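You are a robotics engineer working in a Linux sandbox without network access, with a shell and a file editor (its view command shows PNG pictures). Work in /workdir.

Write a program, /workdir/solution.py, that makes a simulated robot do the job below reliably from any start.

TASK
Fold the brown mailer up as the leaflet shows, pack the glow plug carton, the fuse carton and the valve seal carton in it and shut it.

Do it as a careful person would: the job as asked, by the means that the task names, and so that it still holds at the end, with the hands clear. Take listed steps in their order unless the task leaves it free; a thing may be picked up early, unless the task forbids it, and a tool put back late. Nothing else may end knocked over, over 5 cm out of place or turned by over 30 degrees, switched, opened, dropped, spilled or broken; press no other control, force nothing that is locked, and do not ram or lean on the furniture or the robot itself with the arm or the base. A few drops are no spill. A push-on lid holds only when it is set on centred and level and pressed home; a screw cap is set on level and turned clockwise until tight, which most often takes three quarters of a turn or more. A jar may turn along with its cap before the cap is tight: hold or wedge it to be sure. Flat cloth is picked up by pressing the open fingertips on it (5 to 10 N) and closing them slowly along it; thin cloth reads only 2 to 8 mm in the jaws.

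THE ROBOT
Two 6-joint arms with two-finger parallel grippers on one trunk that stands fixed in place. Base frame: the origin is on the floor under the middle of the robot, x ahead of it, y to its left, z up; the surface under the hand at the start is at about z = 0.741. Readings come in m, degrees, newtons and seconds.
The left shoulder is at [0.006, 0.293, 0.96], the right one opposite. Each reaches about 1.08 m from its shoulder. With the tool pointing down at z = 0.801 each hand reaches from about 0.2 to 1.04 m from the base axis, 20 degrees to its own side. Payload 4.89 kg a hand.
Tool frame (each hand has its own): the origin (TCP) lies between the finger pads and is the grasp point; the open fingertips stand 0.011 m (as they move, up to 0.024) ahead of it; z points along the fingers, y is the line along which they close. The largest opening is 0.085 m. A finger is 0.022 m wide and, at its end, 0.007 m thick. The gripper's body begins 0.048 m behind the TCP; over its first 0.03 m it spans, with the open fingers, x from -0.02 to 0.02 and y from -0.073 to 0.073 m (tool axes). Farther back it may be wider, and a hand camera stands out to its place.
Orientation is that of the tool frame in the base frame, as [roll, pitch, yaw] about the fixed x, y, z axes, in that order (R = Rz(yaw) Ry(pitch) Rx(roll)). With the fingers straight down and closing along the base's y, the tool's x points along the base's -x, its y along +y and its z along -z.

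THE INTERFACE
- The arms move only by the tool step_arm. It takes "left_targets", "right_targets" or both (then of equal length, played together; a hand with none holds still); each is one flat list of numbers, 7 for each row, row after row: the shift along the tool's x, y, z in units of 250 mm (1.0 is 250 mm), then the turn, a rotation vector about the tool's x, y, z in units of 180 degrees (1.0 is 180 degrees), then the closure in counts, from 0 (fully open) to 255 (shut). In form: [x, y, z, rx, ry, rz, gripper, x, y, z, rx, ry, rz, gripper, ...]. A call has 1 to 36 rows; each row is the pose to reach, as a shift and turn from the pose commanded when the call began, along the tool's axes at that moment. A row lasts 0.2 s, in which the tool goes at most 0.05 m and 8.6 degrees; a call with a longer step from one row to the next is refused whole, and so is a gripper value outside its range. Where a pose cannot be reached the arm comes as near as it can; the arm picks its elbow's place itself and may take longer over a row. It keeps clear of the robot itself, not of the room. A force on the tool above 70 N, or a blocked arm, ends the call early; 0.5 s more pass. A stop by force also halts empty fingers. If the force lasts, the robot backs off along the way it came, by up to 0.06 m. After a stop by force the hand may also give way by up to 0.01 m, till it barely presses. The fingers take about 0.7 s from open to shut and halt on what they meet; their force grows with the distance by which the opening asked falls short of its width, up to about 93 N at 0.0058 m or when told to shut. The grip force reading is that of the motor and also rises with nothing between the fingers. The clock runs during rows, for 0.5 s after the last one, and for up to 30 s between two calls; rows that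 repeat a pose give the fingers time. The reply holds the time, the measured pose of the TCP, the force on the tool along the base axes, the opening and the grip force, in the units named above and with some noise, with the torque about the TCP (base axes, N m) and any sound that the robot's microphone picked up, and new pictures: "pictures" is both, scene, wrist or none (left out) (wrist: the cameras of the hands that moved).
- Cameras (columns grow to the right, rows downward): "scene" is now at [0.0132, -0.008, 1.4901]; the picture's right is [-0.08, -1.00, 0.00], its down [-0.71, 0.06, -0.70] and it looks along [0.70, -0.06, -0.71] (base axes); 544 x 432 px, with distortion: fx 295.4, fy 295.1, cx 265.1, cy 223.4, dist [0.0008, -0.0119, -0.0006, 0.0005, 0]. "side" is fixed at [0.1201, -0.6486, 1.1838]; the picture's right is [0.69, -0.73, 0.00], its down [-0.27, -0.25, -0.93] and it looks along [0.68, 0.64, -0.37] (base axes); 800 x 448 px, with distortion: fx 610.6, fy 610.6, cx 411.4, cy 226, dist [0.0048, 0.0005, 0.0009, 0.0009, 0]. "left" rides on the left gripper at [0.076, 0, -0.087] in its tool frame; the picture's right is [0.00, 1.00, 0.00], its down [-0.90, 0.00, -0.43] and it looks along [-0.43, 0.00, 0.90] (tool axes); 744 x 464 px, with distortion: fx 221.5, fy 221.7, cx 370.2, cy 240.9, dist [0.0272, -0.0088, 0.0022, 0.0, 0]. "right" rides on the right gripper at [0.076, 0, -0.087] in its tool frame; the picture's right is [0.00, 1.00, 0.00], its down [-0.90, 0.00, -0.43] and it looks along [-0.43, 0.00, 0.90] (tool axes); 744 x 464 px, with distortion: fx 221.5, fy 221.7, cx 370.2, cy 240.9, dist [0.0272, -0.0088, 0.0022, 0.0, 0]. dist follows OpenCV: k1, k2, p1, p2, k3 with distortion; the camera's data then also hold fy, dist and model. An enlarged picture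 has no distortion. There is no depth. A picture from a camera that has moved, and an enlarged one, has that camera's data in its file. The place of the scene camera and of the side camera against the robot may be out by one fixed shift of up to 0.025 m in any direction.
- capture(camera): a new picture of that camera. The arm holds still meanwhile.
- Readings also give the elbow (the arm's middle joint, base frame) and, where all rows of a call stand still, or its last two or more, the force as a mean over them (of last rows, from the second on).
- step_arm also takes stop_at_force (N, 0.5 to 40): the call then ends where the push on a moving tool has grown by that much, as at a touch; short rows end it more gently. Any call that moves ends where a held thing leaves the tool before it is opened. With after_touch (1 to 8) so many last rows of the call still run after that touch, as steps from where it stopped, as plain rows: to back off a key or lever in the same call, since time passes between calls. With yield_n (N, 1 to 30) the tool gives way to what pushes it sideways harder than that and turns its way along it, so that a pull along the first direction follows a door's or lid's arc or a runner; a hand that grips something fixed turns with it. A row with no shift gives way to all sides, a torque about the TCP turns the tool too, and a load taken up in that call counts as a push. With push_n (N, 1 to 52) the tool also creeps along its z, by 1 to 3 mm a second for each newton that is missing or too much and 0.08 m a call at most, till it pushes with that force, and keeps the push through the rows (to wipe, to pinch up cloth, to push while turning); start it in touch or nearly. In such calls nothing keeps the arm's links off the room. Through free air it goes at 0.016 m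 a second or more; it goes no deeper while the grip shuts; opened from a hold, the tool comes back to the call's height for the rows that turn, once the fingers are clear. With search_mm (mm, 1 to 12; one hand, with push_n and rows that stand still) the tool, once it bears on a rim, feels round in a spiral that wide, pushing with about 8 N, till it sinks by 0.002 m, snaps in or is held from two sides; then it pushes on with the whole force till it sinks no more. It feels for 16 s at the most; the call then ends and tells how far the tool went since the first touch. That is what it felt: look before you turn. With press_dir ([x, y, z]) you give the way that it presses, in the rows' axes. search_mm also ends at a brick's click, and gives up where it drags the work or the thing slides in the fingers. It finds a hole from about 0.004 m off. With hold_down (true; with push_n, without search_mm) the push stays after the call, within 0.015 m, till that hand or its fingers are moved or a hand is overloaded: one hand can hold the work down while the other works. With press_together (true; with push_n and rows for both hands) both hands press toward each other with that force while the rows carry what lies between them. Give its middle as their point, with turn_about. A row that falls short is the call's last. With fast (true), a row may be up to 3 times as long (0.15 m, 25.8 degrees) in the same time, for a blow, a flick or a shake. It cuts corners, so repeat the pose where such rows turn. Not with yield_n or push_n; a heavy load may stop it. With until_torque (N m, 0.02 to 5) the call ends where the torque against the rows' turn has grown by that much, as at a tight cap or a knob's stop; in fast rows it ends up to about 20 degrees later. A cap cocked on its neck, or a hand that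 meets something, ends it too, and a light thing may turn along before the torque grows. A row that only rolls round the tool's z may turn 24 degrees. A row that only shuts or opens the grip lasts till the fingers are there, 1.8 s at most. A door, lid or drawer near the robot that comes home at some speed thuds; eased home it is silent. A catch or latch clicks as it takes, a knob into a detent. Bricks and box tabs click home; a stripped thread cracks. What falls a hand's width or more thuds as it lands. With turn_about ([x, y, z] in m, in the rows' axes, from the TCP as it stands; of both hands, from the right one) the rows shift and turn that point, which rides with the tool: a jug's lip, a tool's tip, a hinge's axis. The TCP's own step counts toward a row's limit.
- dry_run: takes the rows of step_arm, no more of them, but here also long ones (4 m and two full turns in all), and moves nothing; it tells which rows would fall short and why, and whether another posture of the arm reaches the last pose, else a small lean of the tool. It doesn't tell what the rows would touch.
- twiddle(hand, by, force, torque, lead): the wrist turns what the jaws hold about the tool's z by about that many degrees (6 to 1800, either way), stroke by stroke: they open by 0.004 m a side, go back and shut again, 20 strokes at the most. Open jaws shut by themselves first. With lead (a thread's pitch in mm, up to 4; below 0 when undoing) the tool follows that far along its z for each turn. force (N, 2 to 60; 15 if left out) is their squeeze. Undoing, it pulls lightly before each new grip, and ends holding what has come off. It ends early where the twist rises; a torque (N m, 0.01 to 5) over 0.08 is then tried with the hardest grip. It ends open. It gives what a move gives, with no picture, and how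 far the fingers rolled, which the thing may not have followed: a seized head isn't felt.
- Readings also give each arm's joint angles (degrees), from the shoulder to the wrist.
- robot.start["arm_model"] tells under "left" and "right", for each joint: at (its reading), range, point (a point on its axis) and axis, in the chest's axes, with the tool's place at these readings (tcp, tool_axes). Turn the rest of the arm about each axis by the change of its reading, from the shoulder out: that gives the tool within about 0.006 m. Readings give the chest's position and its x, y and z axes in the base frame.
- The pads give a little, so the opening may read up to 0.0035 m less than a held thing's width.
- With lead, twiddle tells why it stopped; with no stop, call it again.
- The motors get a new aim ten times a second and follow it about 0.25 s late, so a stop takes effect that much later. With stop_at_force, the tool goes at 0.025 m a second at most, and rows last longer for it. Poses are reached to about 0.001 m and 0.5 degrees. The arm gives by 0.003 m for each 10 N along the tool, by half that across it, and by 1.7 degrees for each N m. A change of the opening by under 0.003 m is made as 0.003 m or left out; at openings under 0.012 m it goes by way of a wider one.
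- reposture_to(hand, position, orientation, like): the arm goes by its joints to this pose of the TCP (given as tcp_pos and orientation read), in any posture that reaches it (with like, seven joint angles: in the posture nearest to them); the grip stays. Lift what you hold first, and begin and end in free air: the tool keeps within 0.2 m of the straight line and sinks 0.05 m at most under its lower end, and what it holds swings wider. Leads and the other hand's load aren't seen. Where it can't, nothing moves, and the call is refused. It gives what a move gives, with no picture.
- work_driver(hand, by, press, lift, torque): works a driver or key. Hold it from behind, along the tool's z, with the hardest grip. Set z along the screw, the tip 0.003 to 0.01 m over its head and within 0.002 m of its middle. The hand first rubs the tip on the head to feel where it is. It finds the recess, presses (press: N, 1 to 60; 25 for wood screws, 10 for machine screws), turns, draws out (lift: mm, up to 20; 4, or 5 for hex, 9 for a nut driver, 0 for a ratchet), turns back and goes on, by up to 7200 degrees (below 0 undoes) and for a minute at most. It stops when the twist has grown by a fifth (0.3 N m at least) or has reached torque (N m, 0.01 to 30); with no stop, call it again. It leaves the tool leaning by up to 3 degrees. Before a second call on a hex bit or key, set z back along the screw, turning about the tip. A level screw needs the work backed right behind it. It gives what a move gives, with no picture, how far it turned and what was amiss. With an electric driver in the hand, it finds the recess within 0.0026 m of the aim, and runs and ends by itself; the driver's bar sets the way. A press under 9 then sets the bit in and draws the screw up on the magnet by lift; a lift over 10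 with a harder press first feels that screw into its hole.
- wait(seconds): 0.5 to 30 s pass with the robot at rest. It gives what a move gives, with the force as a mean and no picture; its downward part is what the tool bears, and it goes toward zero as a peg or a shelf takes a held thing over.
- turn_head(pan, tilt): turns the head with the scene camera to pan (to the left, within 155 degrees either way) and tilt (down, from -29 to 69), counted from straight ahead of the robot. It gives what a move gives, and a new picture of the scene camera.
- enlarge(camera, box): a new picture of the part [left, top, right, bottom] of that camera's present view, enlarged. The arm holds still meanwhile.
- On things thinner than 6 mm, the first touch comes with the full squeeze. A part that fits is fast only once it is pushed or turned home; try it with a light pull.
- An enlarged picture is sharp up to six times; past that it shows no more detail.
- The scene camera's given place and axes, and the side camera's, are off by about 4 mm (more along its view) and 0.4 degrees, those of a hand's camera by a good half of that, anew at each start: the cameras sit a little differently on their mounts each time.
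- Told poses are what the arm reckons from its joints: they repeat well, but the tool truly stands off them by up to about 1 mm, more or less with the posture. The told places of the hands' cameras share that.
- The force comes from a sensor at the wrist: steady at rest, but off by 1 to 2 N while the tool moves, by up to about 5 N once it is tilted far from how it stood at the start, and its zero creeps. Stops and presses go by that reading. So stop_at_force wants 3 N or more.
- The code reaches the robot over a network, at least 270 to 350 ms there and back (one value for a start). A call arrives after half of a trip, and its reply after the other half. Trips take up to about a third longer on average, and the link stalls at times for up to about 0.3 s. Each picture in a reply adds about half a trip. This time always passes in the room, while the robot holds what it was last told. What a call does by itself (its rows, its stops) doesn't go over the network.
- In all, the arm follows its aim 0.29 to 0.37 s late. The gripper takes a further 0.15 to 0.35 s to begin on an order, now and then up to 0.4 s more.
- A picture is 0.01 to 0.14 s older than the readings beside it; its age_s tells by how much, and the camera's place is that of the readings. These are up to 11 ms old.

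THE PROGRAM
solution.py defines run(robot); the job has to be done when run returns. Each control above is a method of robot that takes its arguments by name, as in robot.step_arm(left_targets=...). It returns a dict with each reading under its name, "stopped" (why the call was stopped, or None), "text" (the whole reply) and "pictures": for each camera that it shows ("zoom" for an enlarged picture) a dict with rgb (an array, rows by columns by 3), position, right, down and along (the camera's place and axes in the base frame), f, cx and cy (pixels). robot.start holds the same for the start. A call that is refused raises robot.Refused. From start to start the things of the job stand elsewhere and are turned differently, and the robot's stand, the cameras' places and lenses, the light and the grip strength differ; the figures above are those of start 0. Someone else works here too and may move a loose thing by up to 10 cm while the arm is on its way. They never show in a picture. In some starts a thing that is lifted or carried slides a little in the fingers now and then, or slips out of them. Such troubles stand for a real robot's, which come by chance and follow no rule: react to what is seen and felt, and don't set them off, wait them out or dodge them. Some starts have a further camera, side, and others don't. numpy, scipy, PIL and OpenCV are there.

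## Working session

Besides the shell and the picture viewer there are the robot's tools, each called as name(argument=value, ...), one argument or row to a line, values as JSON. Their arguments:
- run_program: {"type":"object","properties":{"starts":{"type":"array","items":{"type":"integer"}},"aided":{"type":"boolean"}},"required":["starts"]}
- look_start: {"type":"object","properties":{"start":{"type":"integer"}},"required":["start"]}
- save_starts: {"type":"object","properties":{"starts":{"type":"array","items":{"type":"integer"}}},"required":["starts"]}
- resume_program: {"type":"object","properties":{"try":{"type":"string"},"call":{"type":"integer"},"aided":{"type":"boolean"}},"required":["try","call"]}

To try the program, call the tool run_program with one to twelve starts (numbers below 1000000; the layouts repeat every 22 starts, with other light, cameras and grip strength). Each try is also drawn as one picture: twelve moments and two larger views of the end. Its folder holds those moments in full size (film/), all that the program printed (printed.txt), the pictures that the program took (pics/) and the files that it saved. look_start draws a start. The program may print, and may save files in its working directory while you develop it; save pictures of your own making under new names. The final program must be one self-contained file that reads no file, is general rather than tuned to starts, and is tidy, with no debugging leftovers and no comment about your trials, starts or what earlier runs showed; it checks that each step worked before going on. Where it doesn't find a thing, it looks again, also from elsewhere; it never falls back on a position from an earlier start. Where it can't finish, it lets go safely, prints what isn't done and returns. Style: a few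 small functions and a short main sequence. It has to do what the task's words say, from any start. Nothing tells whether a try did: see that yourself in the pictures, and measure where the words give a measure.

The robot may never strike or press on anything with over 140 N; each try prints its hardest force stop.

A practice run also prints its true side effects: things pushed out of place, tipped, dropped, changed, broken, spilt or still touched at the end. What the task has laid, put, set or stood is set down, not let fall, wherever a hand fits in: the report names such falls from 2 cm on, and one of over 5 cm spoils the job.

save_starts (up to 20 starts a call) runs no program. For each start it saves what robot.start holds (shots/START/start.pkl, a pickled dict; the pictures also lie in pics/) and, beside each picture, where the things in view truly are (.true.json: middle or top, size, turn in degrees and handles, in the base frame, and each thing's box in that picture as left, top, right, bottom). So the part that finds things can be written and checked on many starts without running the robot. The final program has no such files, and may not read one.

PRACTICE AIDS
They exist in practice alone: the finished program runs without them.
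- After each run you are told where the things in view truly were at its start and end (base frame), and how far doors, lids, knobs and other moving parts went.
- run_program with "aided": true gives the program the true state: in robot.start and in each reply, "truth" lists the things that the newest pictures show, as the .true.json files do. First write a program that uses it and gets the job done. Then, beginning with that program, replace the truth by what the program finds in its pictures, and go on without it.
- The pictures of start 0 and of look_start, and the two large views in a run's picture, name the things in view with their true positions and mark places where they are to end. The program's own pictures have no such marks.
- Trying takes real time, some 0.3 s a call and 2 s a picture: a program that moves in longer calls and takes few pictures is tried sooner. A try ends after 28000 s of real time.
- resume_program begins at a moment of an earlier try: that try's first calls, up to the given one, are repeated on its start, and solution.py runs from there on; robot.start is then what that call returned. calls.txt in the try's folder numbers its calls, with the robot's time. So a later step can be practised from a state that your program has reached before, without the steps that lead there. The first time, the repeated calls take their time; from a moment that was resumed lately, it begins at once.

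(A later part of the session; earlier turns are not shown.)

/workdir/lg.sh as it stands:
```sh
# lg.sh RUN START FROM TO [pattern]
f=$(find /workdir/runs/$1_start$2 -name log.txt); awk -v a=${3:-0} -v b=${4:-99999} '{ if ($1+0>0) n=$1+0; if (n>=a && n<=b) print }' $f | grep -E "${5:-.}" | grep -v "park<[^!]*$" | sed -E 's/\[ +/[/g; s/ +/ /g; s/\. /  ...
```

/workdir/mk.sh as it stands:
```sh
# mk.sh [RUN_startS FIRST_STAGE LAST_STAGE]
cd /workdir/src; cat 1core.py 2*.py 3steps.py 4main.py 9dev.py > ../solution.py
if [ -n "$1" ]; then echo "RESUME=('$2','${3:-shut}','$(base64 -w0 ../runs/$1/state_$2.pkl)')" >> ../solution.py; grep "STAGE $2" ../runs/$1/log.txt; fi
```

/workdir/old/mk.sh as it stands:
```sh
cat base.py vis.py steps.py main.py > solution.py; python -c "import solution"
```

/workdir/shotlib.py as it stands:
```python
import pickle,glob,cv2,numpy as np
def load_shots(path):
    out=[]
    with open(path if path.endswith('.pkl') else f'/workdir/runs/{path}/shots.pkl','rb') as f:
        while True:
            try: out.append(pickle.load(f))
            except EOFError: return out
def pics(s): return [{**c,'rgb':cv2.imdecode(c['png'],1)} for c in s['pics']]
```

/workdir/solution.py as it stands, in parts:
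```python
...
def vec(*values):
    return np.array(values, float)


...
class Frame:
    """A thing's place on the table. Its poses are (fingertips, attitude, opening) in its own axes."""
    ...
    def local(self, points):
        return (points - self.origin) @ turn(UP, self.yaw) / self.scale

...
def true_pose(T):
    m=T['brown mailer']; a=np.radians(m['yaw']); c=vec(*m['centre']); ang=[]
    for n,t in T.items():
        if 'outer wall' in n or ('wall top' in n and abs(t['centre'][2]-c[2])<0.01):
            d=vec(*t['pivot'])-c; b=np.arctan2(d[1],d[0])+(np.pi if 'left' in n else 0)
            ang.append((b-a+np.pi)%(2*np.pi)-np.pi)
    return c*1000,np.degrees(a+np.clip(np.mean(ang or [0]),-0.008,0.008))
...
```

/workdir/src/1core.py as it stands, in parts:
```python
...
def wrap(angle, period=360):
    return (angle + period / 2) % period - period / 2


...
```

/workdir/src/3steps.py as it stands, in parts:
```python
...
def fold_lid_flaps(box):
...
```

```bash
cd /workdir && ls runs/084_start219 runs/084_start219/film; cat tmp/sh.py; for s in 206 209 210 213 215 216 218; do echo == $s; sh lg.sh 084 $s 0 9999 "inside|STAGE (fold|shut)|shut_lid<shut \| l \[[0-9.]+ -4|LOOK shut" | tail -17 | cut -c1-130; done
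```

```text
runs/084_start219:
calls.txt
film
film.png
log.txt
pics
printed.txt
shots.pkl
solution.py
state_clear_way.pkl
state_close_sides.pkl
state_fold_lid_flaps.pkl
state_pack.pkl
state_prepare_sides.pkl
state_raise_walls.pkl
state_shut.pkl

runs/084_start219/film:
00_0s.png
01_38s.png
02_76s.png
03_126s.png
04_193s.png
05_279s.png
06_435s.png
07_568s.png
08_692s.png
09_820s.png
10_910s.png
11_1088s.png
import sys; sys.path.insert(0,'/workdir')
from shotlib import *
# sh.py RUN call[:cam] ...
S=load_shots(sys.argv[1]); ims=[]
for a in sys.argv[2:]:
    c,_,k=a.partition(':'); s=min(S,key=lambda s:abs(s['call']-int(c)))
    for i in k or '0':
        p=pics(s)[int(i)]['rgb']; f=min(400/p.shape[0],600/p.shape[1]); p=cv2.resize(p,None,fx=f,fy=f,interpolation=cv2.INTER_AREA); ims.append(cv2.copyMakeBorder(p,0,402-p.shape[0],0,602-p.shape[1],0))
ims+=[0*ims[0]]*(-len(ims)%3*(len(ims)>3)); cv2.imwrite('/workdir/tmp/a.png',np.vstack([np.hstack(ims[i:i+3]) for i in range(0,len(ims),3)])[...,::-1])
== 206
 inside g[-15 40 12.5] y0 t0 f[32 -16 11.5] y0 t0
 inside g[-15 40 12.5] y0 t0 f[32 -16 11.5] y0 t0
 inside g[-15 40 12.5] y0 t0 f[34 -16 11.5] y0 t0 v[-47 -16 11.5] y88 t0
394 ==== STAGE fold_lid_flaps
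 inside g[-15 40 12.5] y1 t0 f[34 -16 11.5] y1 t0 v[-47 -15 11.5] y88 t0
 inside g[-15 40 12.5] y1 t0 f[34 -16 11.5] y1 t0 v[-47 -15 11.5] y88 t0
 inside g[-15 40 12.5] y0 t0 f[34 -16 11.5] y1 t0 v[-47 -15 11.5] y88 t0
 inside g[-15 40 12.5] y0 t0 f[34 -16 11.5] y1 t0 v[-47 -15 11.5] y88 t0
 inside g[-15 40 12.5] y0 t0 f[33 -16 11.5] y1 t0 v[-47 -15 11.5] y88 t0
 inside g[-15 39 12.5] y0 t0 f[33 -17 11.5] y1 t0 v[-47 -16 11.5] y88 t0
 inside g[-15 39 12.5] y0 t0 f[33 -17 11.5] y1 t0 v[-47 -16 11.5] y88 t0
453 ==== STAGE shut
 inside g[-15 39 12.5] y0 t0 f[33 -16 11.5] y1 t0 v[-47 -16 11.5] y88 t0
472 LOOK shut_lid<shut q0.52 moved [0.3 0.1] 0.1 err [-0.7 0.3 0 ] l=100/92 tf=92/88
 inside g[-16 40 12.5] y0 t0 f[33 -16 11.5] y1 t0 v[-47 -16 11.5] y88 t0
477 LOOK shut<persist q0.52 moved [0.1 -0.1] -0.2 err [-0.5 0.2 -0.1] l=100/91
 inside g[-16 40 12.5] y0 t0 f[33 -16 11.5] y1 t0 v[-47 -16 11.5] y88 t0
== 209
 inside g[-13 40 12.5] y0 t0 f[33 -17 10.5] y0 t0
 inside g[-13 40 12.5] y0 t0 f[33 -17 10.5] y0 t0
 inside g[-13 40 12.5] y0 t0 f[38 -17 10.5] y-1 t0 v[-44 -14 11.5] y89 t0
399 ==== STAGE fold_lid_flaps
 inside g[-11 40 12.5] y0 t0 f[38 -17 10.5] y0 t0 v[-40 -13 11.5] y89 t0
 inside g[-11 40 12.5] y0 t0 f[38 -17 10.5] y0 t0 v[-40 -13 11.5] y89 t0
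 inside g[-11 39 12.5] y0 t0 f[39 -17 10.5] y0 t0 v[-40 -13 11.5] y89 t0
 inside g[-11 39 12.5] y-0 t0 f[39 -17 10.5] y-0 t0 v[-40 -13 11.5] y89 t0
 inside g[-11 40 12.5] y0 t0 f[38 -17 10.5] y0 t0 v[-40 -13 11.5] y89 t0
 inside g[-11 39 12.5] y0 t0 f[39 -17 10.5] y0 t0 v[-40 -13 11.5] y89 t0
 inside g[-11 39 12.5] y0 t0 f[39 -17 10.5] y0 t0 v[-40 -13 11.5] y89 t0
458 ==== STAGE shut
 inside g[-11 40 12.5] y0 t0 f[39 -17 10.5] y0 t0 v[-40 -13 11.5] y89 t0
477 LOOK shut_lid<shut q0.52 moved [-0.5 0.2] 0.2 err [-1.2 0.2 -0.2] l=93/91 tf=92/88
 inside g[-11 40 12.5] y-0 t0 f[39 -17 10.5] y-0 t0 v[-40 -13 11.5] y89 t0
482 LOOK shut<persist q0.49 moved [1 -0.2] -0.2 err [-0.2 0 -0.2]
 inside g[-11 40 12.5] y-0 t0 f[39 -17 10.5] y-0 t0 v[-40 -13 11.5] y89 t0
== 210
 inside g[-16 37 11.5] y1 t0 f[37 -15 10.5] y-1 t0 v[-48 -14 11.5] y-90 t0
417 ==== STAGE fold_lid_flaps
 inside g[-17 37 11.5] y1 t0 f[37 -16 10.5] y-1 t0 v[-48 -15 11.5] y-90 t0
 inside g[-17 37 11.5] y1 t0 f[37 -16 10.5] y-1 t0 v[-48 -15 11.5] y-90 t0
 inside g[-16 38 11.5] y1 t0 f[37 -15 10.5] y-1 t0 v[-48 -14 11.5] y90 t0
 inside g[-16 38 11.5] y1 t0 f[37 -15 10.5] y-1 t0 v[-48 -14 11.5] y90 t0
 inside g[-16 37 11.5] y1 t0 f[38 -16 10.5] y-1 t0 v[-47 -15 11.5] y90 t0
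 inside g[-16 37 11.5] y1 t0 f[37 -16 10.5] y-1 t0 v[-47 -15 11.5] y90 t0
 inside g[-16 37 11.5] y1 t0 f[37 -16 10.5] y-1 t0 v[-47 -15 11.5] y90 t0
476 ==== STAGE shut
 inside g[-16 37 11.5] y1 t0 f[37 -16 10.5] y-1 t0 v[-47 -15 11.5] y-90 t0
494 LOOK shut_lid<shut q0.47 moved [-0 0.4] 0.0 err [-0.1 1.4 0.2] l=84/84 tf=92/95
 inside g[-16 37 11.5] y1 t0 f[36 -16 10.5] y0 t0 v[-47 -15 11.5] y-90 t0
504 LOOK shut_lid<shut q0.50 moved [-1.7 4.9] -2.5 err [-0.8 1.2 0 ] l=95/92 tf=100/88
 inside g[-17 37 11.5] y0 t0 f[35 -17 10.5] y-1 t0 v[-48 -14 11.5] y89 t0
509 LOOK shut<persist q0.49 moved [0.7 -0.3] -0.1 err [-0.2 1.9 -0.1]
 inside g[-16 38 11.5] y0 t0 f[36 -16 10.5] y-1 t0 v[-48 -13 11.5] y89 t0
== 213
 inside g[-12 40 12.5] y-0 t0 f[34 -16 11.5] y1 t0
 inside g[-12 40 12.5] y-0 t0 f[34 -16 11.5] y1 t0
 inside g[-12 40 12.5] y-0 t0 f[39 -16 11.5] y-0 t0 v[-42 -15 12.5] y90 t0
364 ==== STAGE fold_lid_flaps
 inside g[-13 40 12.5] y0 t0 f[39 -17 11.5] y0 t0 v[-43 -16 12.5] y-90 t0
 inside g[-13 40 12.5] y0 t0 f[39 -17 11.5] y0 t0 v[-43 -16 12.5] y-90 t0
 inside g[-13 40 12.5] y0 t0 f[39 -17 11.5] y0 t0 v[-43 -16 12.5] y-90 t0
 inside g[-13 40 12.5] y0 t0 f[39 -17 11.5] y0 t0 v[-43 -16 12.5] y-90 t0
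 inside g[-13 40 12.5] y0 t0 f[39 -17 11.5] y0 t0 v[-43 -16 12.5] y-90 t0
 inside g[-13 40 12.5] y0 t0 f[39 -17 11.5] y0 t0 v[-43 -16 12.5] y-90 t0
 inside g[-13 40 12.5] y0 t0 f[39 -17 11.5] y0 t0 v[-43 -16 12.5] y-90 t0
423 ==== STAGE shut
 inside g[-13 40 12.5] y0 t0 f[39 -17 11.5] y0 t0 v[-43 -16 12.5] y-90 t0
441 LOOK shut_lid<shut q0.50 moved [0.1 -0 ] 0.1 err [-0.2 -0.4 -0.1] l=100/91 tf=92/88
 inside g[-13 40 12.5] y0 t0 f[39 -17 11.5] y0 t0 v[-43 -15 12.5] y-90 t0
446 LOOK shut<persist q0.50 moved [0.4 -0.1] -0.3 err [0.2 -0.5 -0.4] l=100/91
 inside g[-13 40 12.5] y0 t0 f[39 -17 11.5] y0 t0 v[-43 -15 12.5] y-90 t0
== 215
 inside g[-9 38 11.5] y0 t0 f[32 -14 11.5] y0 t0
 inside g[-9 38 11.5] y0 t0 f[32 -14 11.5] y0 t0
 inside g[-9 38 11.5] y0 t0 f[38 -13 11.5] y0 t0 v[-44 -15 10.5] y89 t0
395 ==== STAGE fold_lid_flaps
 inside g[-8 39 11.5] y0 t0 f[38 -13 11.5] y0 t0 v[-43 -15 10.5] y89 t0
 inside g[-8 39 11.5] y0 t0 f[38 -13 11.5] y0 t0 v[-43 -15 10.5] y89 t0
 inside g[-7 39 11.5] y0 t0 f[39 -13 11.5] y0 t0 v[-43 -15 10.5] y89 t0
 inside g[-8 38 11.5] y0 t0 f[38 -14 11.5] y0 t0 v[-43 -16 10.5] y89 t0
 inside g[-8 39 11.5] y0 t0 f[38 -13 11.5] y0 t0 v[-43 -15 10.5] y89 t0
 inside g[-8 38 11.5] y0 t0 f[38 -14 11.5] y0 t0 v[-43 -16 10.5] y89 t0
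 inside g[-8 38 11.5] y0 t0 f[38 -14 11.5] y0 t0 v[-43 -16 10.5] y89 t0
454 ==== STAGE shut
 inside g[-8 39 11.5] y0 t0 f[38 -13 11.5] y1 t0 v[-43 -16 10.5] y89 t0
472 LOOK shut_lid<shut q0.50 moved [-0.4 0.1] 0.2 err [-0.3 -0 0.1] l=93/91 tf=84/88
 inside g[-8 39 11.5] y0 t0 f[38 -14 11.5] y1 t0 v[-43 -16 10.5] y89 t0
477 LOOK shut<persist q0.54 moved [1.1 -0.7] -0.1 err [0.8 -0.7 0 ]
 inside g[-8 39 11.5] y0 t0 f[38 -14 11.5] y0 t0 v[-43 -16 10.5] y89 t0
== 216
 inside g[-10 39 11.5] y0 t0 f[33 -12 10.5] y0 t0
 inside g[-10 40 11.5] y-0 t0 f[33 -12 10.5] y-0 t0
 inside g[-10 39 11.5] y0 t0 f[37 -13 10.5] y0 t0 v[-44 -16 11.5] y-90 t0
405 ==== STAGE fold_lid_flaps
 inside g[-11 39 11.5] y0 t0 f[36 -13 10.5] y0 t0 v[-45 -15 11.5] y-90 t0
 inside g[-10 38 11.5] y0 t0 f[36 -14 10.5] y0 t0 v[-45 -16 11.5] y-90 t0
 inside g[-11 38 11.5] y0 t0 f[36 -14 10.5] y0 t0 v[-44 -17 11.5] y-90 t0
 inside g[-10 39 11.5] y0 t0 f[37 -13 10.5] y0 t0 v[-44 -16 11.5] y-90 t0
 inside g[-11 39 11.5] y0 t0 f[36 -13 10.5] y0 t0 v[-45 -16 11.5] y-90 t0
 inside g[-11 39 11.5] y0 t0 f[36 -13 10.5] y0 t0 v[-45 -16 11.5] y-90 t0
 inside g[-11 39 11.5] y-0 t0 f[36 -13 10.5] y-0 t0 v[-45 -16 11.5] y90 t0
464 ==== STAGE shut
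 inside g[-11 39 11.5] y-0 t0 f[36 -13 10.5] y-0 t0 v[-45 -16 11.5] y-89 t0
482 LOOK shut_lid<shut q0.52 moved [-0.2 0.3] -0.1 err [0.4 0.2 -0.2] l=100/91 tf=92/88
 inside g[-10 39 11.5] y-0 t0 f[37 -13 10.5] y-0 t0 v[-44 -16 11.5] y90 t0
487 LOOK shut<persist q0.52 moved [0.8 -0 ] -0.2 err [1.2 0.2 -0.3] l=100/92
 inside g[-10 39 11.5] y-0 t0 f[37 -13 10.5] y-0 t0 v[-44 -16 11.5] y90 t0
== 218
 inside g[-15 39 12.5] y1 t0 f[34 -17 10.5] y-0 t0
 inside g[-15 39 12.5] y1 t0 f[34 -17 10.5] y-0 t0
 inside g[-15 39 12.5] y1 t0 f[35 -17 10.5] y-0 t0 v[-45 -18 12.5] y-89 t0
423 ==== STAGE fold_lid_flaps
 inside g[-15 39 12.5] y1 t0 f[35 -17 10.5] y0 t0 v[-45 -17 12.5] y-90 t0
 inside g[-15 40 12.5] y1 t0 f[35 -16 10.5] y0 t0 v[-46 -16 12.5] y-90 t0
 inside g[-15 40 12.5] y1 t0 f[35 -16 10.5] y0 t0 v[-46 -16 12.5] y-90 t0
 inside g[-16 39 12.5] y1 t0 f[34 -17 10.5] y0 t0 v[-46 -17 12.5] y-90 t0
 inside g[-15 39 12.5] y1 t0 f[35 -17 10.5] y0 t0 v[-46 -17 12.5] y-90 t0
 inside g[-16 39 12.5] y1 t0 f[34 -17 10.5] y0 t0 v[-46 -17 12.5] y-90 t0
 inside g[-16 39 12.5] y1 t0 f[34 -17 10.5] y0 t0 v[-46 -17 12.5] y-90 t0
482 ==== STAGE shut
 inside g[-16 39 12.5] y1 t0 f[34 -17 10.5] y0 t0 v[-46 -17 12.5] y-90 t0
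500 LOOK shut_lid<shut q0.47 moved [-0.6 -0.1] 0.2 err [0.1 0 0.3] l=94/91 tf=84/88
 inside g[-15 39 12.5] y1 t0 f[35 -16 10.5] y0 t0 v[-45 -17 12.5] y-90 t0
505 LOOK shut<persist q0.50 moved [0.7 -0.2] -0.3 err [0.8 -0.2 0 ]
 inside g[-15 39 12.5] y1 t0 f[35 -16 10.5] y0 t0 v[-45 -17 12.5] y-90 t0
```

```bash
cd /workdir && for s in 206 209 210 213 215 216 218 219; do echo == $s; sh lg.sh 084 $s 0 9999 "s shut_lid|LOOK shut" | grep -v "w70\|w69"| cut -c1-150; done; python3 tmp/sh.py 084_start219 524:012 529:012
```

```text
== 206
465 948s shut_lid<shut | l [4 38.4 163.2] F[0 -2 5] w40.0 g1 | r [91 20.9 73.4] F[2 -5 22]
466 953s shut_lid<shut | l [4 -26.6 100.8] F[0 -3 6] w41.3 g4 | r [91.9 21 73.3] F[4 -5 21]
467 957s shut_lid<shut | l [4.4 -50 66.5] F[0 -1 5] w54.5 g1 | r [91.9 21.1 73.4] F[1 -2 20]
472 LOOK shut_lid<shut q0.52 moved [0.3 0.1] 0.1 err [-0.7 0.3 0 ] l=100/92 tf=92/88
477 LOOK shut<persist q0.52 moved [0.1 -0.1] -0.2 err [-0.5 0.2 -0.1] l=100/91
== 209
470 991s shut_lid<shut | l [5 38.1 163.2] F[-2 -2 2] w40.6 g1 | r [91.8 20.6 73.5] F[-1 -4 24]
471 996s shut_lid<shut | l [4.5 -27 100.6] F[-1 -2 5] w41.3 g3 | r [92.4 20.5 73.3] F[0 -4 24]
472 1000s shut_lid<shut | l [4.6 -51.2 66.6] F[-1 -2 5] w54.2 g1 | r [92 20.6 73.5] F[-1 -3 24]
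477 LOOK shut_lid<shut q0.52 moved [-0.5 0.2] 0.2 err [-1.2 0.2 -0.2] l=93/91 tf=92/88
482 LOOK shut<persist q0.49 moved [1 -0.2] -0.2 err [-0.2 0 -0.2]
== 210
487 1029s shut_lid<shut | l [4.3 38.9 163.8] F[0 -1 4] w39.5 g1 | r [90.6 18.8 73.3] F[0 -2 17]
488 1034s shut_lid<shut | l [4.4 -26.9 102.1] F[-2 -1 9] w40.9 g5 | r [91.6 18.8 72.6] F[2 -2 15]
489 1038s shut_lid<shut | l [4.5 -46.8 73.2] F[0 6 18] w56.0 g6 | r [91.1 18.8 73 ] F[-1 -1 16]
494 LOOK shut_lid<shut q0.47 moved [-0 0.4] 0.0 err [-0.1 1.4 0.2] l=84/84 tf=92/95
495 1053s shut_lid<shut | l [5 -117.9 88.1] F[-1 3 0] w71.1 g0 | r [91.2 18.7 72.9] F[0 -2 17]
496 1056s shut_lid<shut | l [5 -58.2 79.9] F[-1 2 0] w71.1 g0 | r [91 18.7 72.9] F[0 -1 17]
497 1063s shut_lid<shut | l [5.5 -5.1 141.7] F[-1 1 0] w39.5 g0 | r [90.2 19.5 72.9] F[-3 1 17]
498 1068s shut_lid<shut | l [5 -26.1 98.6] F[-1 2 2] w39.5 g0 | r [89.9 19.5 73 ] F[-3 2 17]
499 1072s shut_lid<shut | l [5 -50.3 67.3] F[-1 0 5] w56.7 g1 | r [90 19.5 72.9] F[-3 2 17]
504 LOOK shut_lid<shut q0.50 moved [-1.7 4.9] -2.5 err [-0.8 1.2 0 ] l=95/92 tf=100/88
509 LOOK shut<persist q0.49 moved [0.7 -0.3] -0.1 err [-0.2 1.9 -0.1]
== 213
434 903s shut_lid<shut | l [3.1 39 164.1] F[-1 -2 4] w40.7 g2 | r [92.4 20.1 73.7] F[-1 -2 16]
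435 908s shut_lid<shut | l [3.1 -26.5 99.4] F[1 -3 2] w42.2 g4 | r [92.4 20.2 73.7] F[-1 -2 16]
436 912s shut_lid<shut | l [3.5 -49.7 66.5] F[0 1 5] w54.7 g2 | r [92.4 20.2 73.7] F[-1 -1 16]
441 LOOK shut_lid<shut q0.50 moved [0.1 -0 ] 0.1 err [-0.2 -0.4 -0.1] l=100/91 tf=92/88
446 LOOK shut<persist q0.50 moved [0.4 -0.1] -0.3 err [0.2 -0.5 -0.4] l=100/91
== 215
465 959s shut_lid<shut | l [4.9 38.5 164.3] F[2 -1 4] w39.5 g1 | r [91.5 20.4 73.8] F[0 -1 20]
466 964s shut_lid<shut | l [4.6 -26.4 100.1] F[-1 -3 2] w39.5 g0 | r [91.7 20.6 73.8] F[0 0 19]
467 967s shut_lid<shut | l [4.9 -50 66.8] F[1 0 4] w56.3 g1 | r [91.5 20.5 73.9] F[0 -1 18]
472 LOOK shut_lid<shut q0.50 moved [-0.4 0.1] 0.2 err [-0.3 -0 0.1] l=93/91 tf=84/88
477 LOOK shut<persist q0.54 moved [1.1 -0.7] -0.1 err [0.8 -0.7 0 ]
== 216
475 991s shut_lid<shut | l [4.8 38.8 164 ] F[-1 -1 4] w39.6 g1 | r [91 20 73.5] F[-1 -6 17]
476 996s shut_lid<shut | l [4.8 -26.7 100.1] F[-1 -5 5] w40.3 g4 | r [91.5 20.1 73.5] F[0 -6 17]
477 1000s shut_lid<shut | l [4.4 -49.8 67.4] F[0 -1 6] w56.9 g1 | r [91.2 20.2 73.5] F[-1 -6 17]
482 LOOK shut_lid<shut q0.52 moved [-0.2 0.3] -0.1 err [0.4 0.2 -0.2] l=100/91 tf=92/88
487 LOOK shut<persist q0.52 moved [0.8 -0 ] -0.2 err [1.2 0.2 -0.3] l=100/92
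== 218
493 1023s shut_lid<shut | l [3.3 38.9 163 ] F[1 -1 4] w40.0 g2 | r [92.1 19.6 73.6] F[-2 -5 17]
494 1028s shut_lid<shut | l [3.3 -27 97.9] F[-1 -3 4] w40.0 g1 | r [92.1 19.7 73.6] F[-2 -4 17]
495 1031s shut_lid<shut | l [2.9 -50 66.3] F[-1 0 6] w56.3 g1 | r [92.1 19.8 73.6] F[-2 -4 17]
500 LOOK shut_lid<shut q0.47 moved [-0.6 -0.1] 0.2 err [0.1 0 0.3] l=94/91 tf=84/88
505 LOOK shut<persist q0.50 moved [0.7 -0.2] -0.3 err [0.8 -0.2 0 ]
== 219
516 1062s shut_lid<shut | l [4.4 37.8 164.4] F[1 0 3] w40.8 g1 !! STOP stopped in row 6 (left hand): the held thing left the tool; the commanded pose 
517 1064s shut_lid<shut | l [4.2 38.1 162.6] F[-1 -1 4] w40.8 g1 | r [91.5 21.2 73.4] F[-3 -4 24]
518 1068s shut_lid<shut | l [4.8 -26.7 99.1] F[-1 -3 6] w40.8 g1 | r [92.3 21.7 73.3] F[-2 -3 24]
519 1073s shut_lid<shut | l [5.5 -46.3 74.5] F[1 6 20] w58.3 g8 | r [92.3 20.8 73.1] F[-2 -3 24]
524 LOOK shut_lid<shut q0.48 moved [0.3 -0.2] 0.3 err [-0.5 -0 0.3] l=91/81 tf=86/98
529 LOOK shut<persist q0.50 moved [0.3 -0.3] -0.3 err [-0.2 -0.3 0.1] l=94/79
```

View /workdir/tmp/a.png

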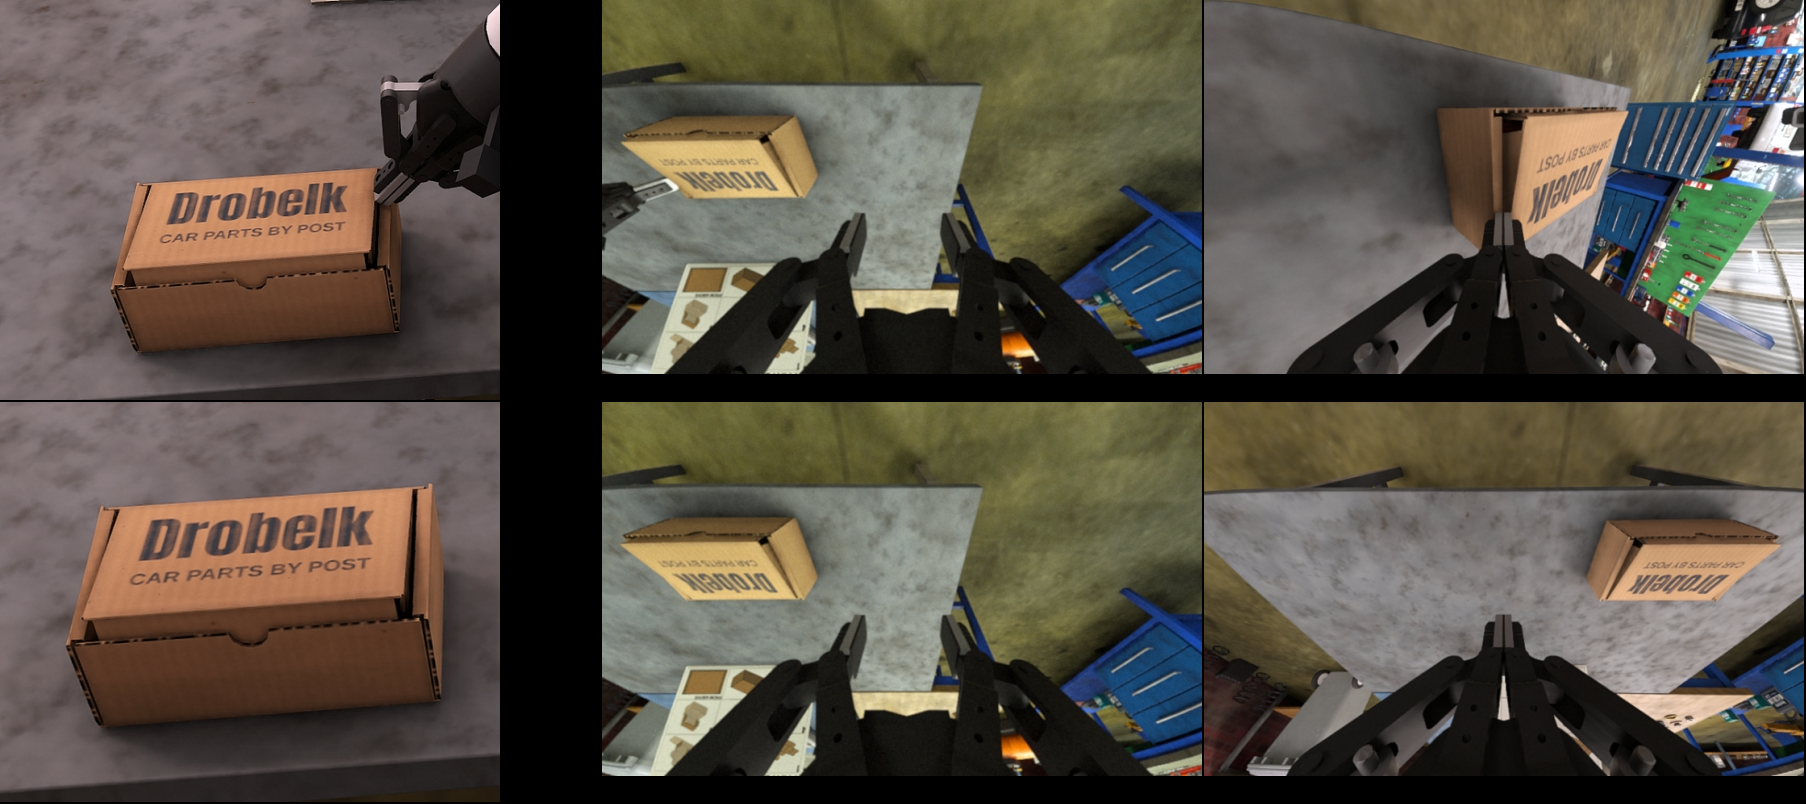

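View /workdir/runs/084_start219/film/11_1088s.png

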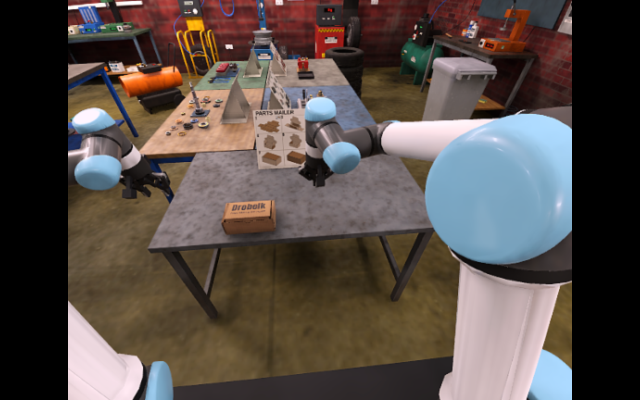

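```bash
cd /workdir && cat shotlib.py; cat > tmp/t1.py <<'E'
import sys; sys.path.insert(0,'/workdir')
from shotlib import *
exec(open('/workdir/solution.py').read().split('STAGES=')[0])
for run,calls in (('084_start210',(476,494,504)),('084_start219',(504,524)),('084_start218',(482,500)),('084_start206',(453,472))):
    S=load_shots(run)
    for c in calls:
        s=min(S,key=lambda s:abs(s['call']-c)); T=s['truth']; F=Frame(None,*true_pose(T))
        print(run,s['call'])
        for n,t in T.items():
            if any(k in n for k in ('carton','wing','tuck','lid','front wall')): print('   ',n,F.local(vec(*t['centre'])*1000),(vec(*t['size'])*1000).round(1),t.get('now'))
E
python3 tmp/t1.py
```

```text
import pickle,glob,cv2,numpy as np
def load_shots(path):
    out=[]
    with open(path if path.endswith('.pkl') else f'/workdir/runs/{path}/shots.pkl','rb') as f:
        while True:
            try: out.append(pickle.load(f))
            except EOFError: return out
def pics(s): return [{**c,'rgb':cv2.imdecode(c['png'],1)} for c in s['pics']]
084_start210 476
    glow plug carton [-15.8  37.1  10. ] [112.  32.  18.] None
    fuse carton [ 36.9 -16.2   9. ] [67. 43. 15.] None
    valve seal carton [-47.1 -14.8  10. ] [57. 46. 16.] NoneTraceback (most recent call last):
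  File "/workdir/tmp/t1.py", line 10, in <module>
    if any(k in n for k in ('carton','wing','tuck','lid','front wall')): print('   ',n,F.local(vec(*t['centre'])*1000),(vec(*t['size'])*1000).round(1),t.get('now'))
                                                                                                                             ~^^^^^^^^
KeyError: 'size'
```

```bash
cd /workdir && sed -i "s/(vec(\*t\['size'\])\*1000).round(1)/(vec(*t.get('size',[0]))*1000).round(1),F.local(vec(*t['pivot'])*1000) if 'pivot' in t else ''/" tmp/t1.py && python3 tmp/t1.py; python3 tmp/sh.py 084_start210 476:012 494:012
```

```text
084_start210 476
    glow plug carton [-15.8  37.1  10. ] [112.  32.  18.]  None
    fuse carton [ 36.9 -16.2   9. ] [67. 43. 15.]  None
    valve seal carton [-47.1 -14.8  10. ] [57. 46. 16.]  None
    brown mailer right lid wing [ 84.2  31.6 124. ] [0.] [ 87.3  56.6 122. ] 98.2
    brown mailer left lid wing [-82.8  31.4 124. ] [0.] [-86.7  57.4 122. ] 99.3
084_start210 494
    glow plug carton [-16.  37.  10.] [112.  32.  18.]  None
    fuse carton [ 36. -16.   9.] [67. 43. 15.]  None
    valve seal carton [-47. -15.  10.] [57. 46. 16.]  None
    brown mailer right lid wing [84. -1. 49.] [0.] [87.  3. 74.] 98.1
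    brown mailer lid [ 0.  1. 74.] [0.] [ 0. 55. 69.] 84.1
    brown mailer tuck flap [ -0. -54.  48.] [0.] [ -0. -54.  79.] 95.1
    brown mailer front wall [  1. -57.  34.] [0.] [  1. -57.   0.] 89.5
    brown mailer left lid wing [-83.  -2.  49.] [0.] [-87.   2.  74.] 99.3
084_start210 504
    glow plug carton [-16.5  37.4  10. ] [112.  32.  18.]  None
    fuse carton [ 34.7 -16.6   9. ] [67. 43. 15.]  None
    valve seal carton [-48.5 -14.   10. ] [57. 46. 16.]  None
    brown mailer right lid wing [83.   2.4 42. ] [0.] [87.   2.5 67. ] 98.1
    brown mailer lid [-0.  1. 67.] [0.] [-0.3 56.  69. ] 91.5
    brown mailer tuck flap [  0.2 -54.   34. ] [0.] [  0.2 -54.   65. ] 88.1
    brown mailer front wall [ -0.7 -57.1  34. ] [0.] [ -0.7 -57.1   0. ] 89.9
    brown mailer left lid wing [-83.1   1.6  42. ] [0.] [-87.2   2.4  67. ] 99.2
084_start219 504
    glow plug carton [-8. 36. 11.] [98. 28. 17.]  None
    fuse carton [ 35. -24.   9.] [71. 45. 15.]  None
    valve seal carton [-43. -23.  10.] [60. 49. 17.]  None
    brown mailer right lid wing [ 83.  31. 125.] [0.] [ 87.  57. 123.] 97.4
    brown mailer left lid wing [-83.  31. 125.] [0.] [-87.  57. 123.] 98.9
084_start219 524
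    glow plug carton [-7.7 36.1 11. ] [98. 28. 17.]  None
    fuse carton [ 34.8 -24.3   9. ] [71. 45. 15.]  None
    valve seal carton [-43.2 -22.7  10. ] [60. 49. 17.]  None
    brown mailer right lid wing [83.  -2.7 52. ] [0.] [87.   3.3 77. ] 97.6
    brown mailer lid [ 0.  1. 77.] [0.] [-0.6 56.  69. ] 80.8
    brown mailer tuck flap [ -0.4 -53.   54. ] [0.] [ -0.4 -53.   85. ] 97.7
    brown mailer front wall [ -0.5 -57.   35. ] [0.] [ -0.4 -56.    1. ] 89.6
    brown mailer left lid wing [-83.   -2.3  52. ] [0.] [-87.    2.7  77. ] 98.9
084_start218 482
    glow plug carton [-16.  39.  11.] [103.  29.  18.]  None
    fuse carton [ 34. -17.   9.] [70. 45. 15.]  None
    valve seal carton [-46. -17.  11.] [60. 49. 18.]  None
    brown mailer right lid wing [ 83.  29. 123.] [0.] [ 86.  54. 122.] 96.8
    brown mailer left lid wing [-84.  29. 123.] [0.] [-88.  54. 122.] 97.2
084_start218 500
    glow plug carton [-15.  39.  11.] [103.  29.  18.]  None
    fuse carton [ 35. -16.   9.] [70. 45. 15.]  None
    valve seal carton [-45. -17.  11.] [60. 49. 18.]  None
    brown mailer right lid wing [85.  2. 41.] [0.] [87.  2. 67.] 96.7
    brown mailer lid [ 0.  0. 67.] [0.] [ 0. 55. 69.] 91.3
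    brown mailer tuck flap [  1. -54.  34.] [0.] [  1. -54.  65.] 88.3
    brown mailer front wall [  1. -57.  34.] [0.] [  1. -56.   0.] 89.3
    brown mailer left lid wing [-83.   1.  42.] [0.] [-87.   2.  67.] 97.2
084_start206 453
    glow plug carton [-15.2  38.9  11. ] [102.  29.  18.]  None
    fuse carton [ 33.1 -16.8  10. ] [75. 48. 17.]  None
    valve seal carton [-46.9 -16.2  10. ] [63. 51. 18.]  None
    brown mailer right lid wing [ 82.8  31.4 124. ] [0.] [ 86.7  56.4 122. ] 98.5
    brown mailer left lid wing [-84.2  30.6 124. ] [0.] [-87.3  55.6 122. ] 97.6
084_start206 472
    glow plug carton [-16.  40.  11.] [102.  29.  18.]  None
    fuse carton [ 33. -16.  10.] [75. 48. 17.]  None
    valve seal carton [-47. -16.  10.] [63. 51. 18.]  None
    brown mailer right lid wing [83.  2. 41.] [0.] [87.  2. 67.] 98.4
    brown mailer lid [ 0.  0. 67.] [0.] [ 0. 55. 69.] 91.5
    brown mailer tuck flap [ -0. -54.  33.] [0.] [ -0. -54.  64.] 88.1
    brown mailer front wall [ -0. -57.  34.] [0.] [ -0. -57.   0.] 89.5
    brown mailer left lid wing [-84.   2.  41.] [0.] [-87.   2.  67.] 97.6
```

View /workdir/tmp/a.png

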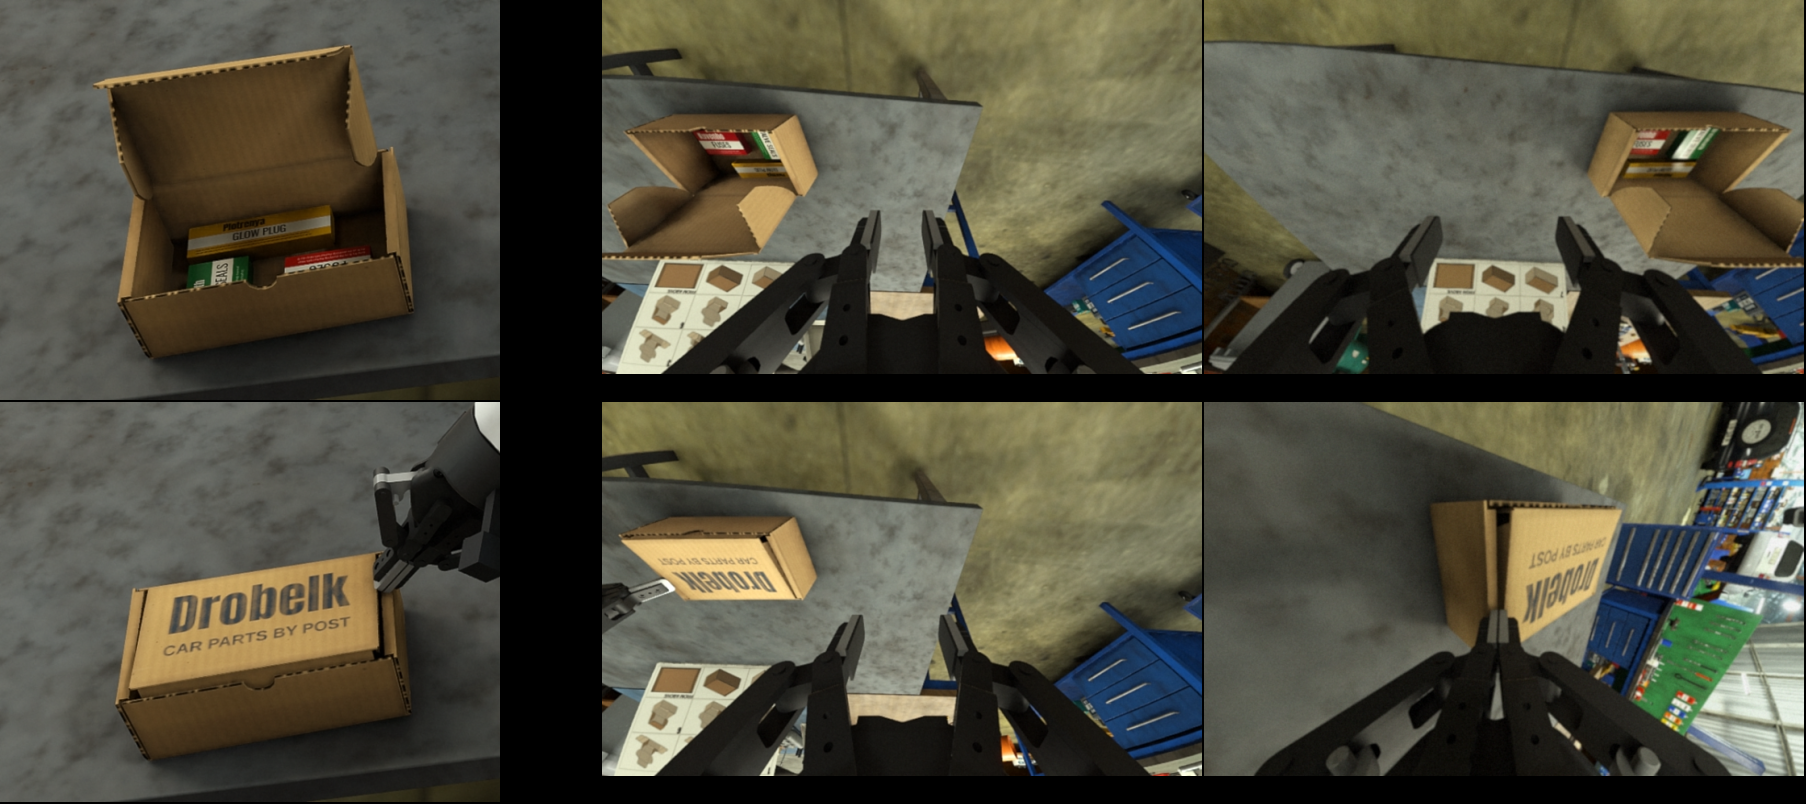

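```bash
cd /workdir && cat ex.sh; cat > tmp/e1.py <<'E'
def peek(box,tag):
    r=box.arms.robot.capture(camera='scene'); T={t['name']:t for t in r['truth']}; F=Frame(None,*true_pose(T)); m=T['brown mailer']
    print(tag,box.local(vec(*m['centre'])*1000),round(wrap(m['yaw']-box.yaw),1),m.get('tilt'),*[f"{n[0]}{F.local(vec(*t['centre'])*1000).round()}" for n,t in T.items() if 'carton' in n],vec(*box.arms.reading['left_ft_force']),vec(*box.arms.reading['right_ft_force']))
def experiment(box):
    plain=Frame.sweep
    def sweep(s,hand,path,a,b,rows,**o):
        if path.__name__!='around' or hand!='right': return plain(s,hand,path,a,b,rows,**o)
        k=np.linspace(a,b,10); peek(box,'pre')
        for x,y in zip(k,k[1:]): plain(s,hand,path,x,y,3,**o); peek(box,round(y))
    Frame.sweep=sweep
    fold_lid_flaps(box); peek(box,'end')
E
sh ex.sh 084_start219 fold_lid_flaps tmp/e1.py
```

```text
# ex.sh RUN_startS STAGE FILE : resume state of STAGE, then run experiment(box, table) from FILE
sh /workdir/mk.sh $1 $2 $2; cat $3 >> /workdir/solution.py; echo "$2=lambda box,*r: experiment(box)" >> /workdir/solution.py
sed -i 's/assert abs(robot.start.get(.clock.,0)[^;]*; //' /workdir/solution.py
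445 ==== STAGE fold_lid_flaps
```

resume_program(
  try="084_start219",
  call=445,
  aided=true,
)

```text
start 219: the program ran to its end; ended at 911 s after 0 calls; force stops 0; side effects: none; picture: runs/085_start219/film.png
truly, at the start (base frame, m): brown mailer middle [0.759, -0.09, 0.746], turned -64.0 degrees; glow plug carton middle [0.7, 0.256, 0.754], turned -106.0 degrees; brown mailer inside top [0.762, -0.088, 0.748], turned -64.0 degrees; fuse carton middle [0.729, -0.356, 0.752], turned -170.0 degrees; valve seal carton middle [1.036, -0.225, 0.753], turned -25.0 degrees; brown mailer left inner wall middle [0.668, 0.098, 0.746], turned to 0.0 degrees (shut 90.0, open 0.0); brown mailer left wall top middle [0.684, 0.064, 0.746], turned to 0.0 degrees (shut 90.0, open 0.0); brown mailer left outer wall middle [0.701, 0.03, 0.746], turned to -0.0 degrees (shut 90.0, open 0.0); brown mailer left front ear middle [0.626, -0.021, 0.746], turned to -0.0 degrees (shut 90.0, open 0.0); brown mailer right front ear middle [0.73, -0.237, 0.746], turned to -0.0 degrees (shut 90.0, open 0.0); brown mailer right inner wall middle [0.849, -0.277, 0.746], turned to 0.0 degrees (shut 90.0, open 0.0); brown mailer left back ear middle [0.787, 0.057, 0.746], turned to 0.0 degrees (shut 90.0, open 0.0); brown mailer right wall top middle [0.833, -0.244, 0.746], turned to 0.0 degrees (shut 90.0, open 0.0); brown mailer right outer wall middle [0.816, -0.21, 0.746], turned to -0.0 degrees (shut 90.0, open 0.0); brown mailer front wall middle [0.677, -0.129, 0.746], turned to 0.0 degrees (shut 90.0, open 0.0); brown mailer left lid wing middle [0.872, 0.09, 0.746], turned to 0.0 degrees (shut 90.0, open 0.0)
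truly, at the end (base frame, m): brown mailer middle [0.729, -0.067, 0.746], turned -90.0 degrees; glow plug carton middle [0.77, -0.059, 0.757], turned 90.0 degrees; brown mailer inside top [0.733, -0.067, 0.748], turned -90.0 degrees; fuse carton middle [0.712, -0.102, 0.755], turned -90.0 degrees; valve seal carton middle [0.713, -0.023, 0.756], turned -1.0 degrees; brown mailer tuck flap middle [0.789, -0.067, 0.956], turned to 0.9 degrees (shut 90.0, open 0.0); brown mailer right lid wing middle [0.786, -0.179, 0.87], turned to 1.3 degrees (shut 90.0, open 0.0); brown mailer right wall top middle [0.728, -0.162, 0.815], turned to 92.9 degrees (shut 90.0, open 0.0); brown mailer right front ear middle [0.697, -0.162, 0.78], turned to 89.5 degrees (shut 90.0, open 0.0); brown mailer lid middle [0.787, -0.067, 0.87], turned to -1.1 degrees (shut 90.0, open 0.0); brown mailer right outer wall middle [0.728, -0.165, 0.781], turned to 89.6 degrees (shut 90.0, open 0.0); brown mailer left lid wing middle [0.788, 0.046, 0.87], turned to -0.1 degrees (shut 90.0, open 0.0); brown mailer front wall middle [0.672, -0.066, 0.781], turned to 89.5 degrees (shut 90.0, open 0.0); brown mailer right inner wall middle [0.728, -0.158, 0.781], turned to 86.5 degrees (shut 90.0, open 0.0); brown mailer left wall top middle [0.729, 0.029, 0.815], turned to 93.8 degrees (shut 90.0, open 0.0); brown mailer right back ear middle [0.76, -0.162, 0.78], turned to 89.5 degrees (shut 90.0, open 0.0)
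truly, parts that move: brown mailer left inner wall turns from 90 (shut) to 0 (open) degrees: 0 at the start, 0 to 108.7 on the way, 85.6 at the end; brown mailer left wall top turns from 90 (shut) to 0 (open) degrees: 0 at the start, 0 to 94.8 on the way, 93.8 at the end; brown mailer left outer wall turns from 90 (shut) to 0 (open) degrees: -0 at the start, -0 to 90.3 on the way, 89.6 at the end; brown mailer left front ear turns from 90 (shut) to 0 (open) degrees: -0 at the start, -0 to 152.5 on the way, 89.5 at the end; brown mailer right front ear turns from 90 (shut) to 0 (open) degrees: -0 at the start, -0 to 151.9 on the way, 89.5 at the end; brown mailer right inner wall turns from 90 (shut) to 0 (open) degrees: 0 at the start, 0 to 109.7 on the way, 86.5 at the end; brown mailer left back ear turns from 90 (shut) to 0 (open) degrees: 0 at the start, -24.1 to 149.8 on the way, 89.5 at the end; brown mailer right wall top turns from 90 (shut) to 0 (open) degrees: 0 at the start, 0 to 94.8 on the way, 92.9 at the end
         ~~~~~~~~~~^^^^^
  File "solution.py", line 1541, in experiment
    fold_lid_flaps(box); peek(box,'end')
    ~~~~~~~~~~~~~~^^^^^
  File "solution.py", line 1542, in <lambda>
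    fold_lid_flaps=lambda box,*r: experiment(box)
                                  ~~~~~~~~~~^^^^^
  File "solution.py", line 1541, in experiment
    fold_lid_flaps(box); peek(box,'end')
    ~~~~~~~~~~~~~~^^^^^
  File "solution.py", line 1542, in <lambda>
    fold_lid_flaps=lambda box,*r: experiment(box)
                                  ~~~~~~~~~~^^^^^
  File "solution.py", line 1541, in experiment
    fold_lid_flaps(box); peek(box,'end')
    ~~~~~~~~~~~~~~^^^^^
RecursionError: maximum recursion depth exceeded

None 445 [0. 0. 0.] l=-2 tf=0 llw=0 rlw=0
```

```bash
cd /workdir && sed -i 's/^def experiment(box):/def experiment(box,stage=fold_lid_flaps):/; s/    fold_lid_flaps(box); peek/    stage(box); peek/' tmp/e1.py && sh ex.sh 084_start219 fold_lid_flaps tmp/e1.py
```

```text
445 ==== STAGE fold_lid_flaps
```

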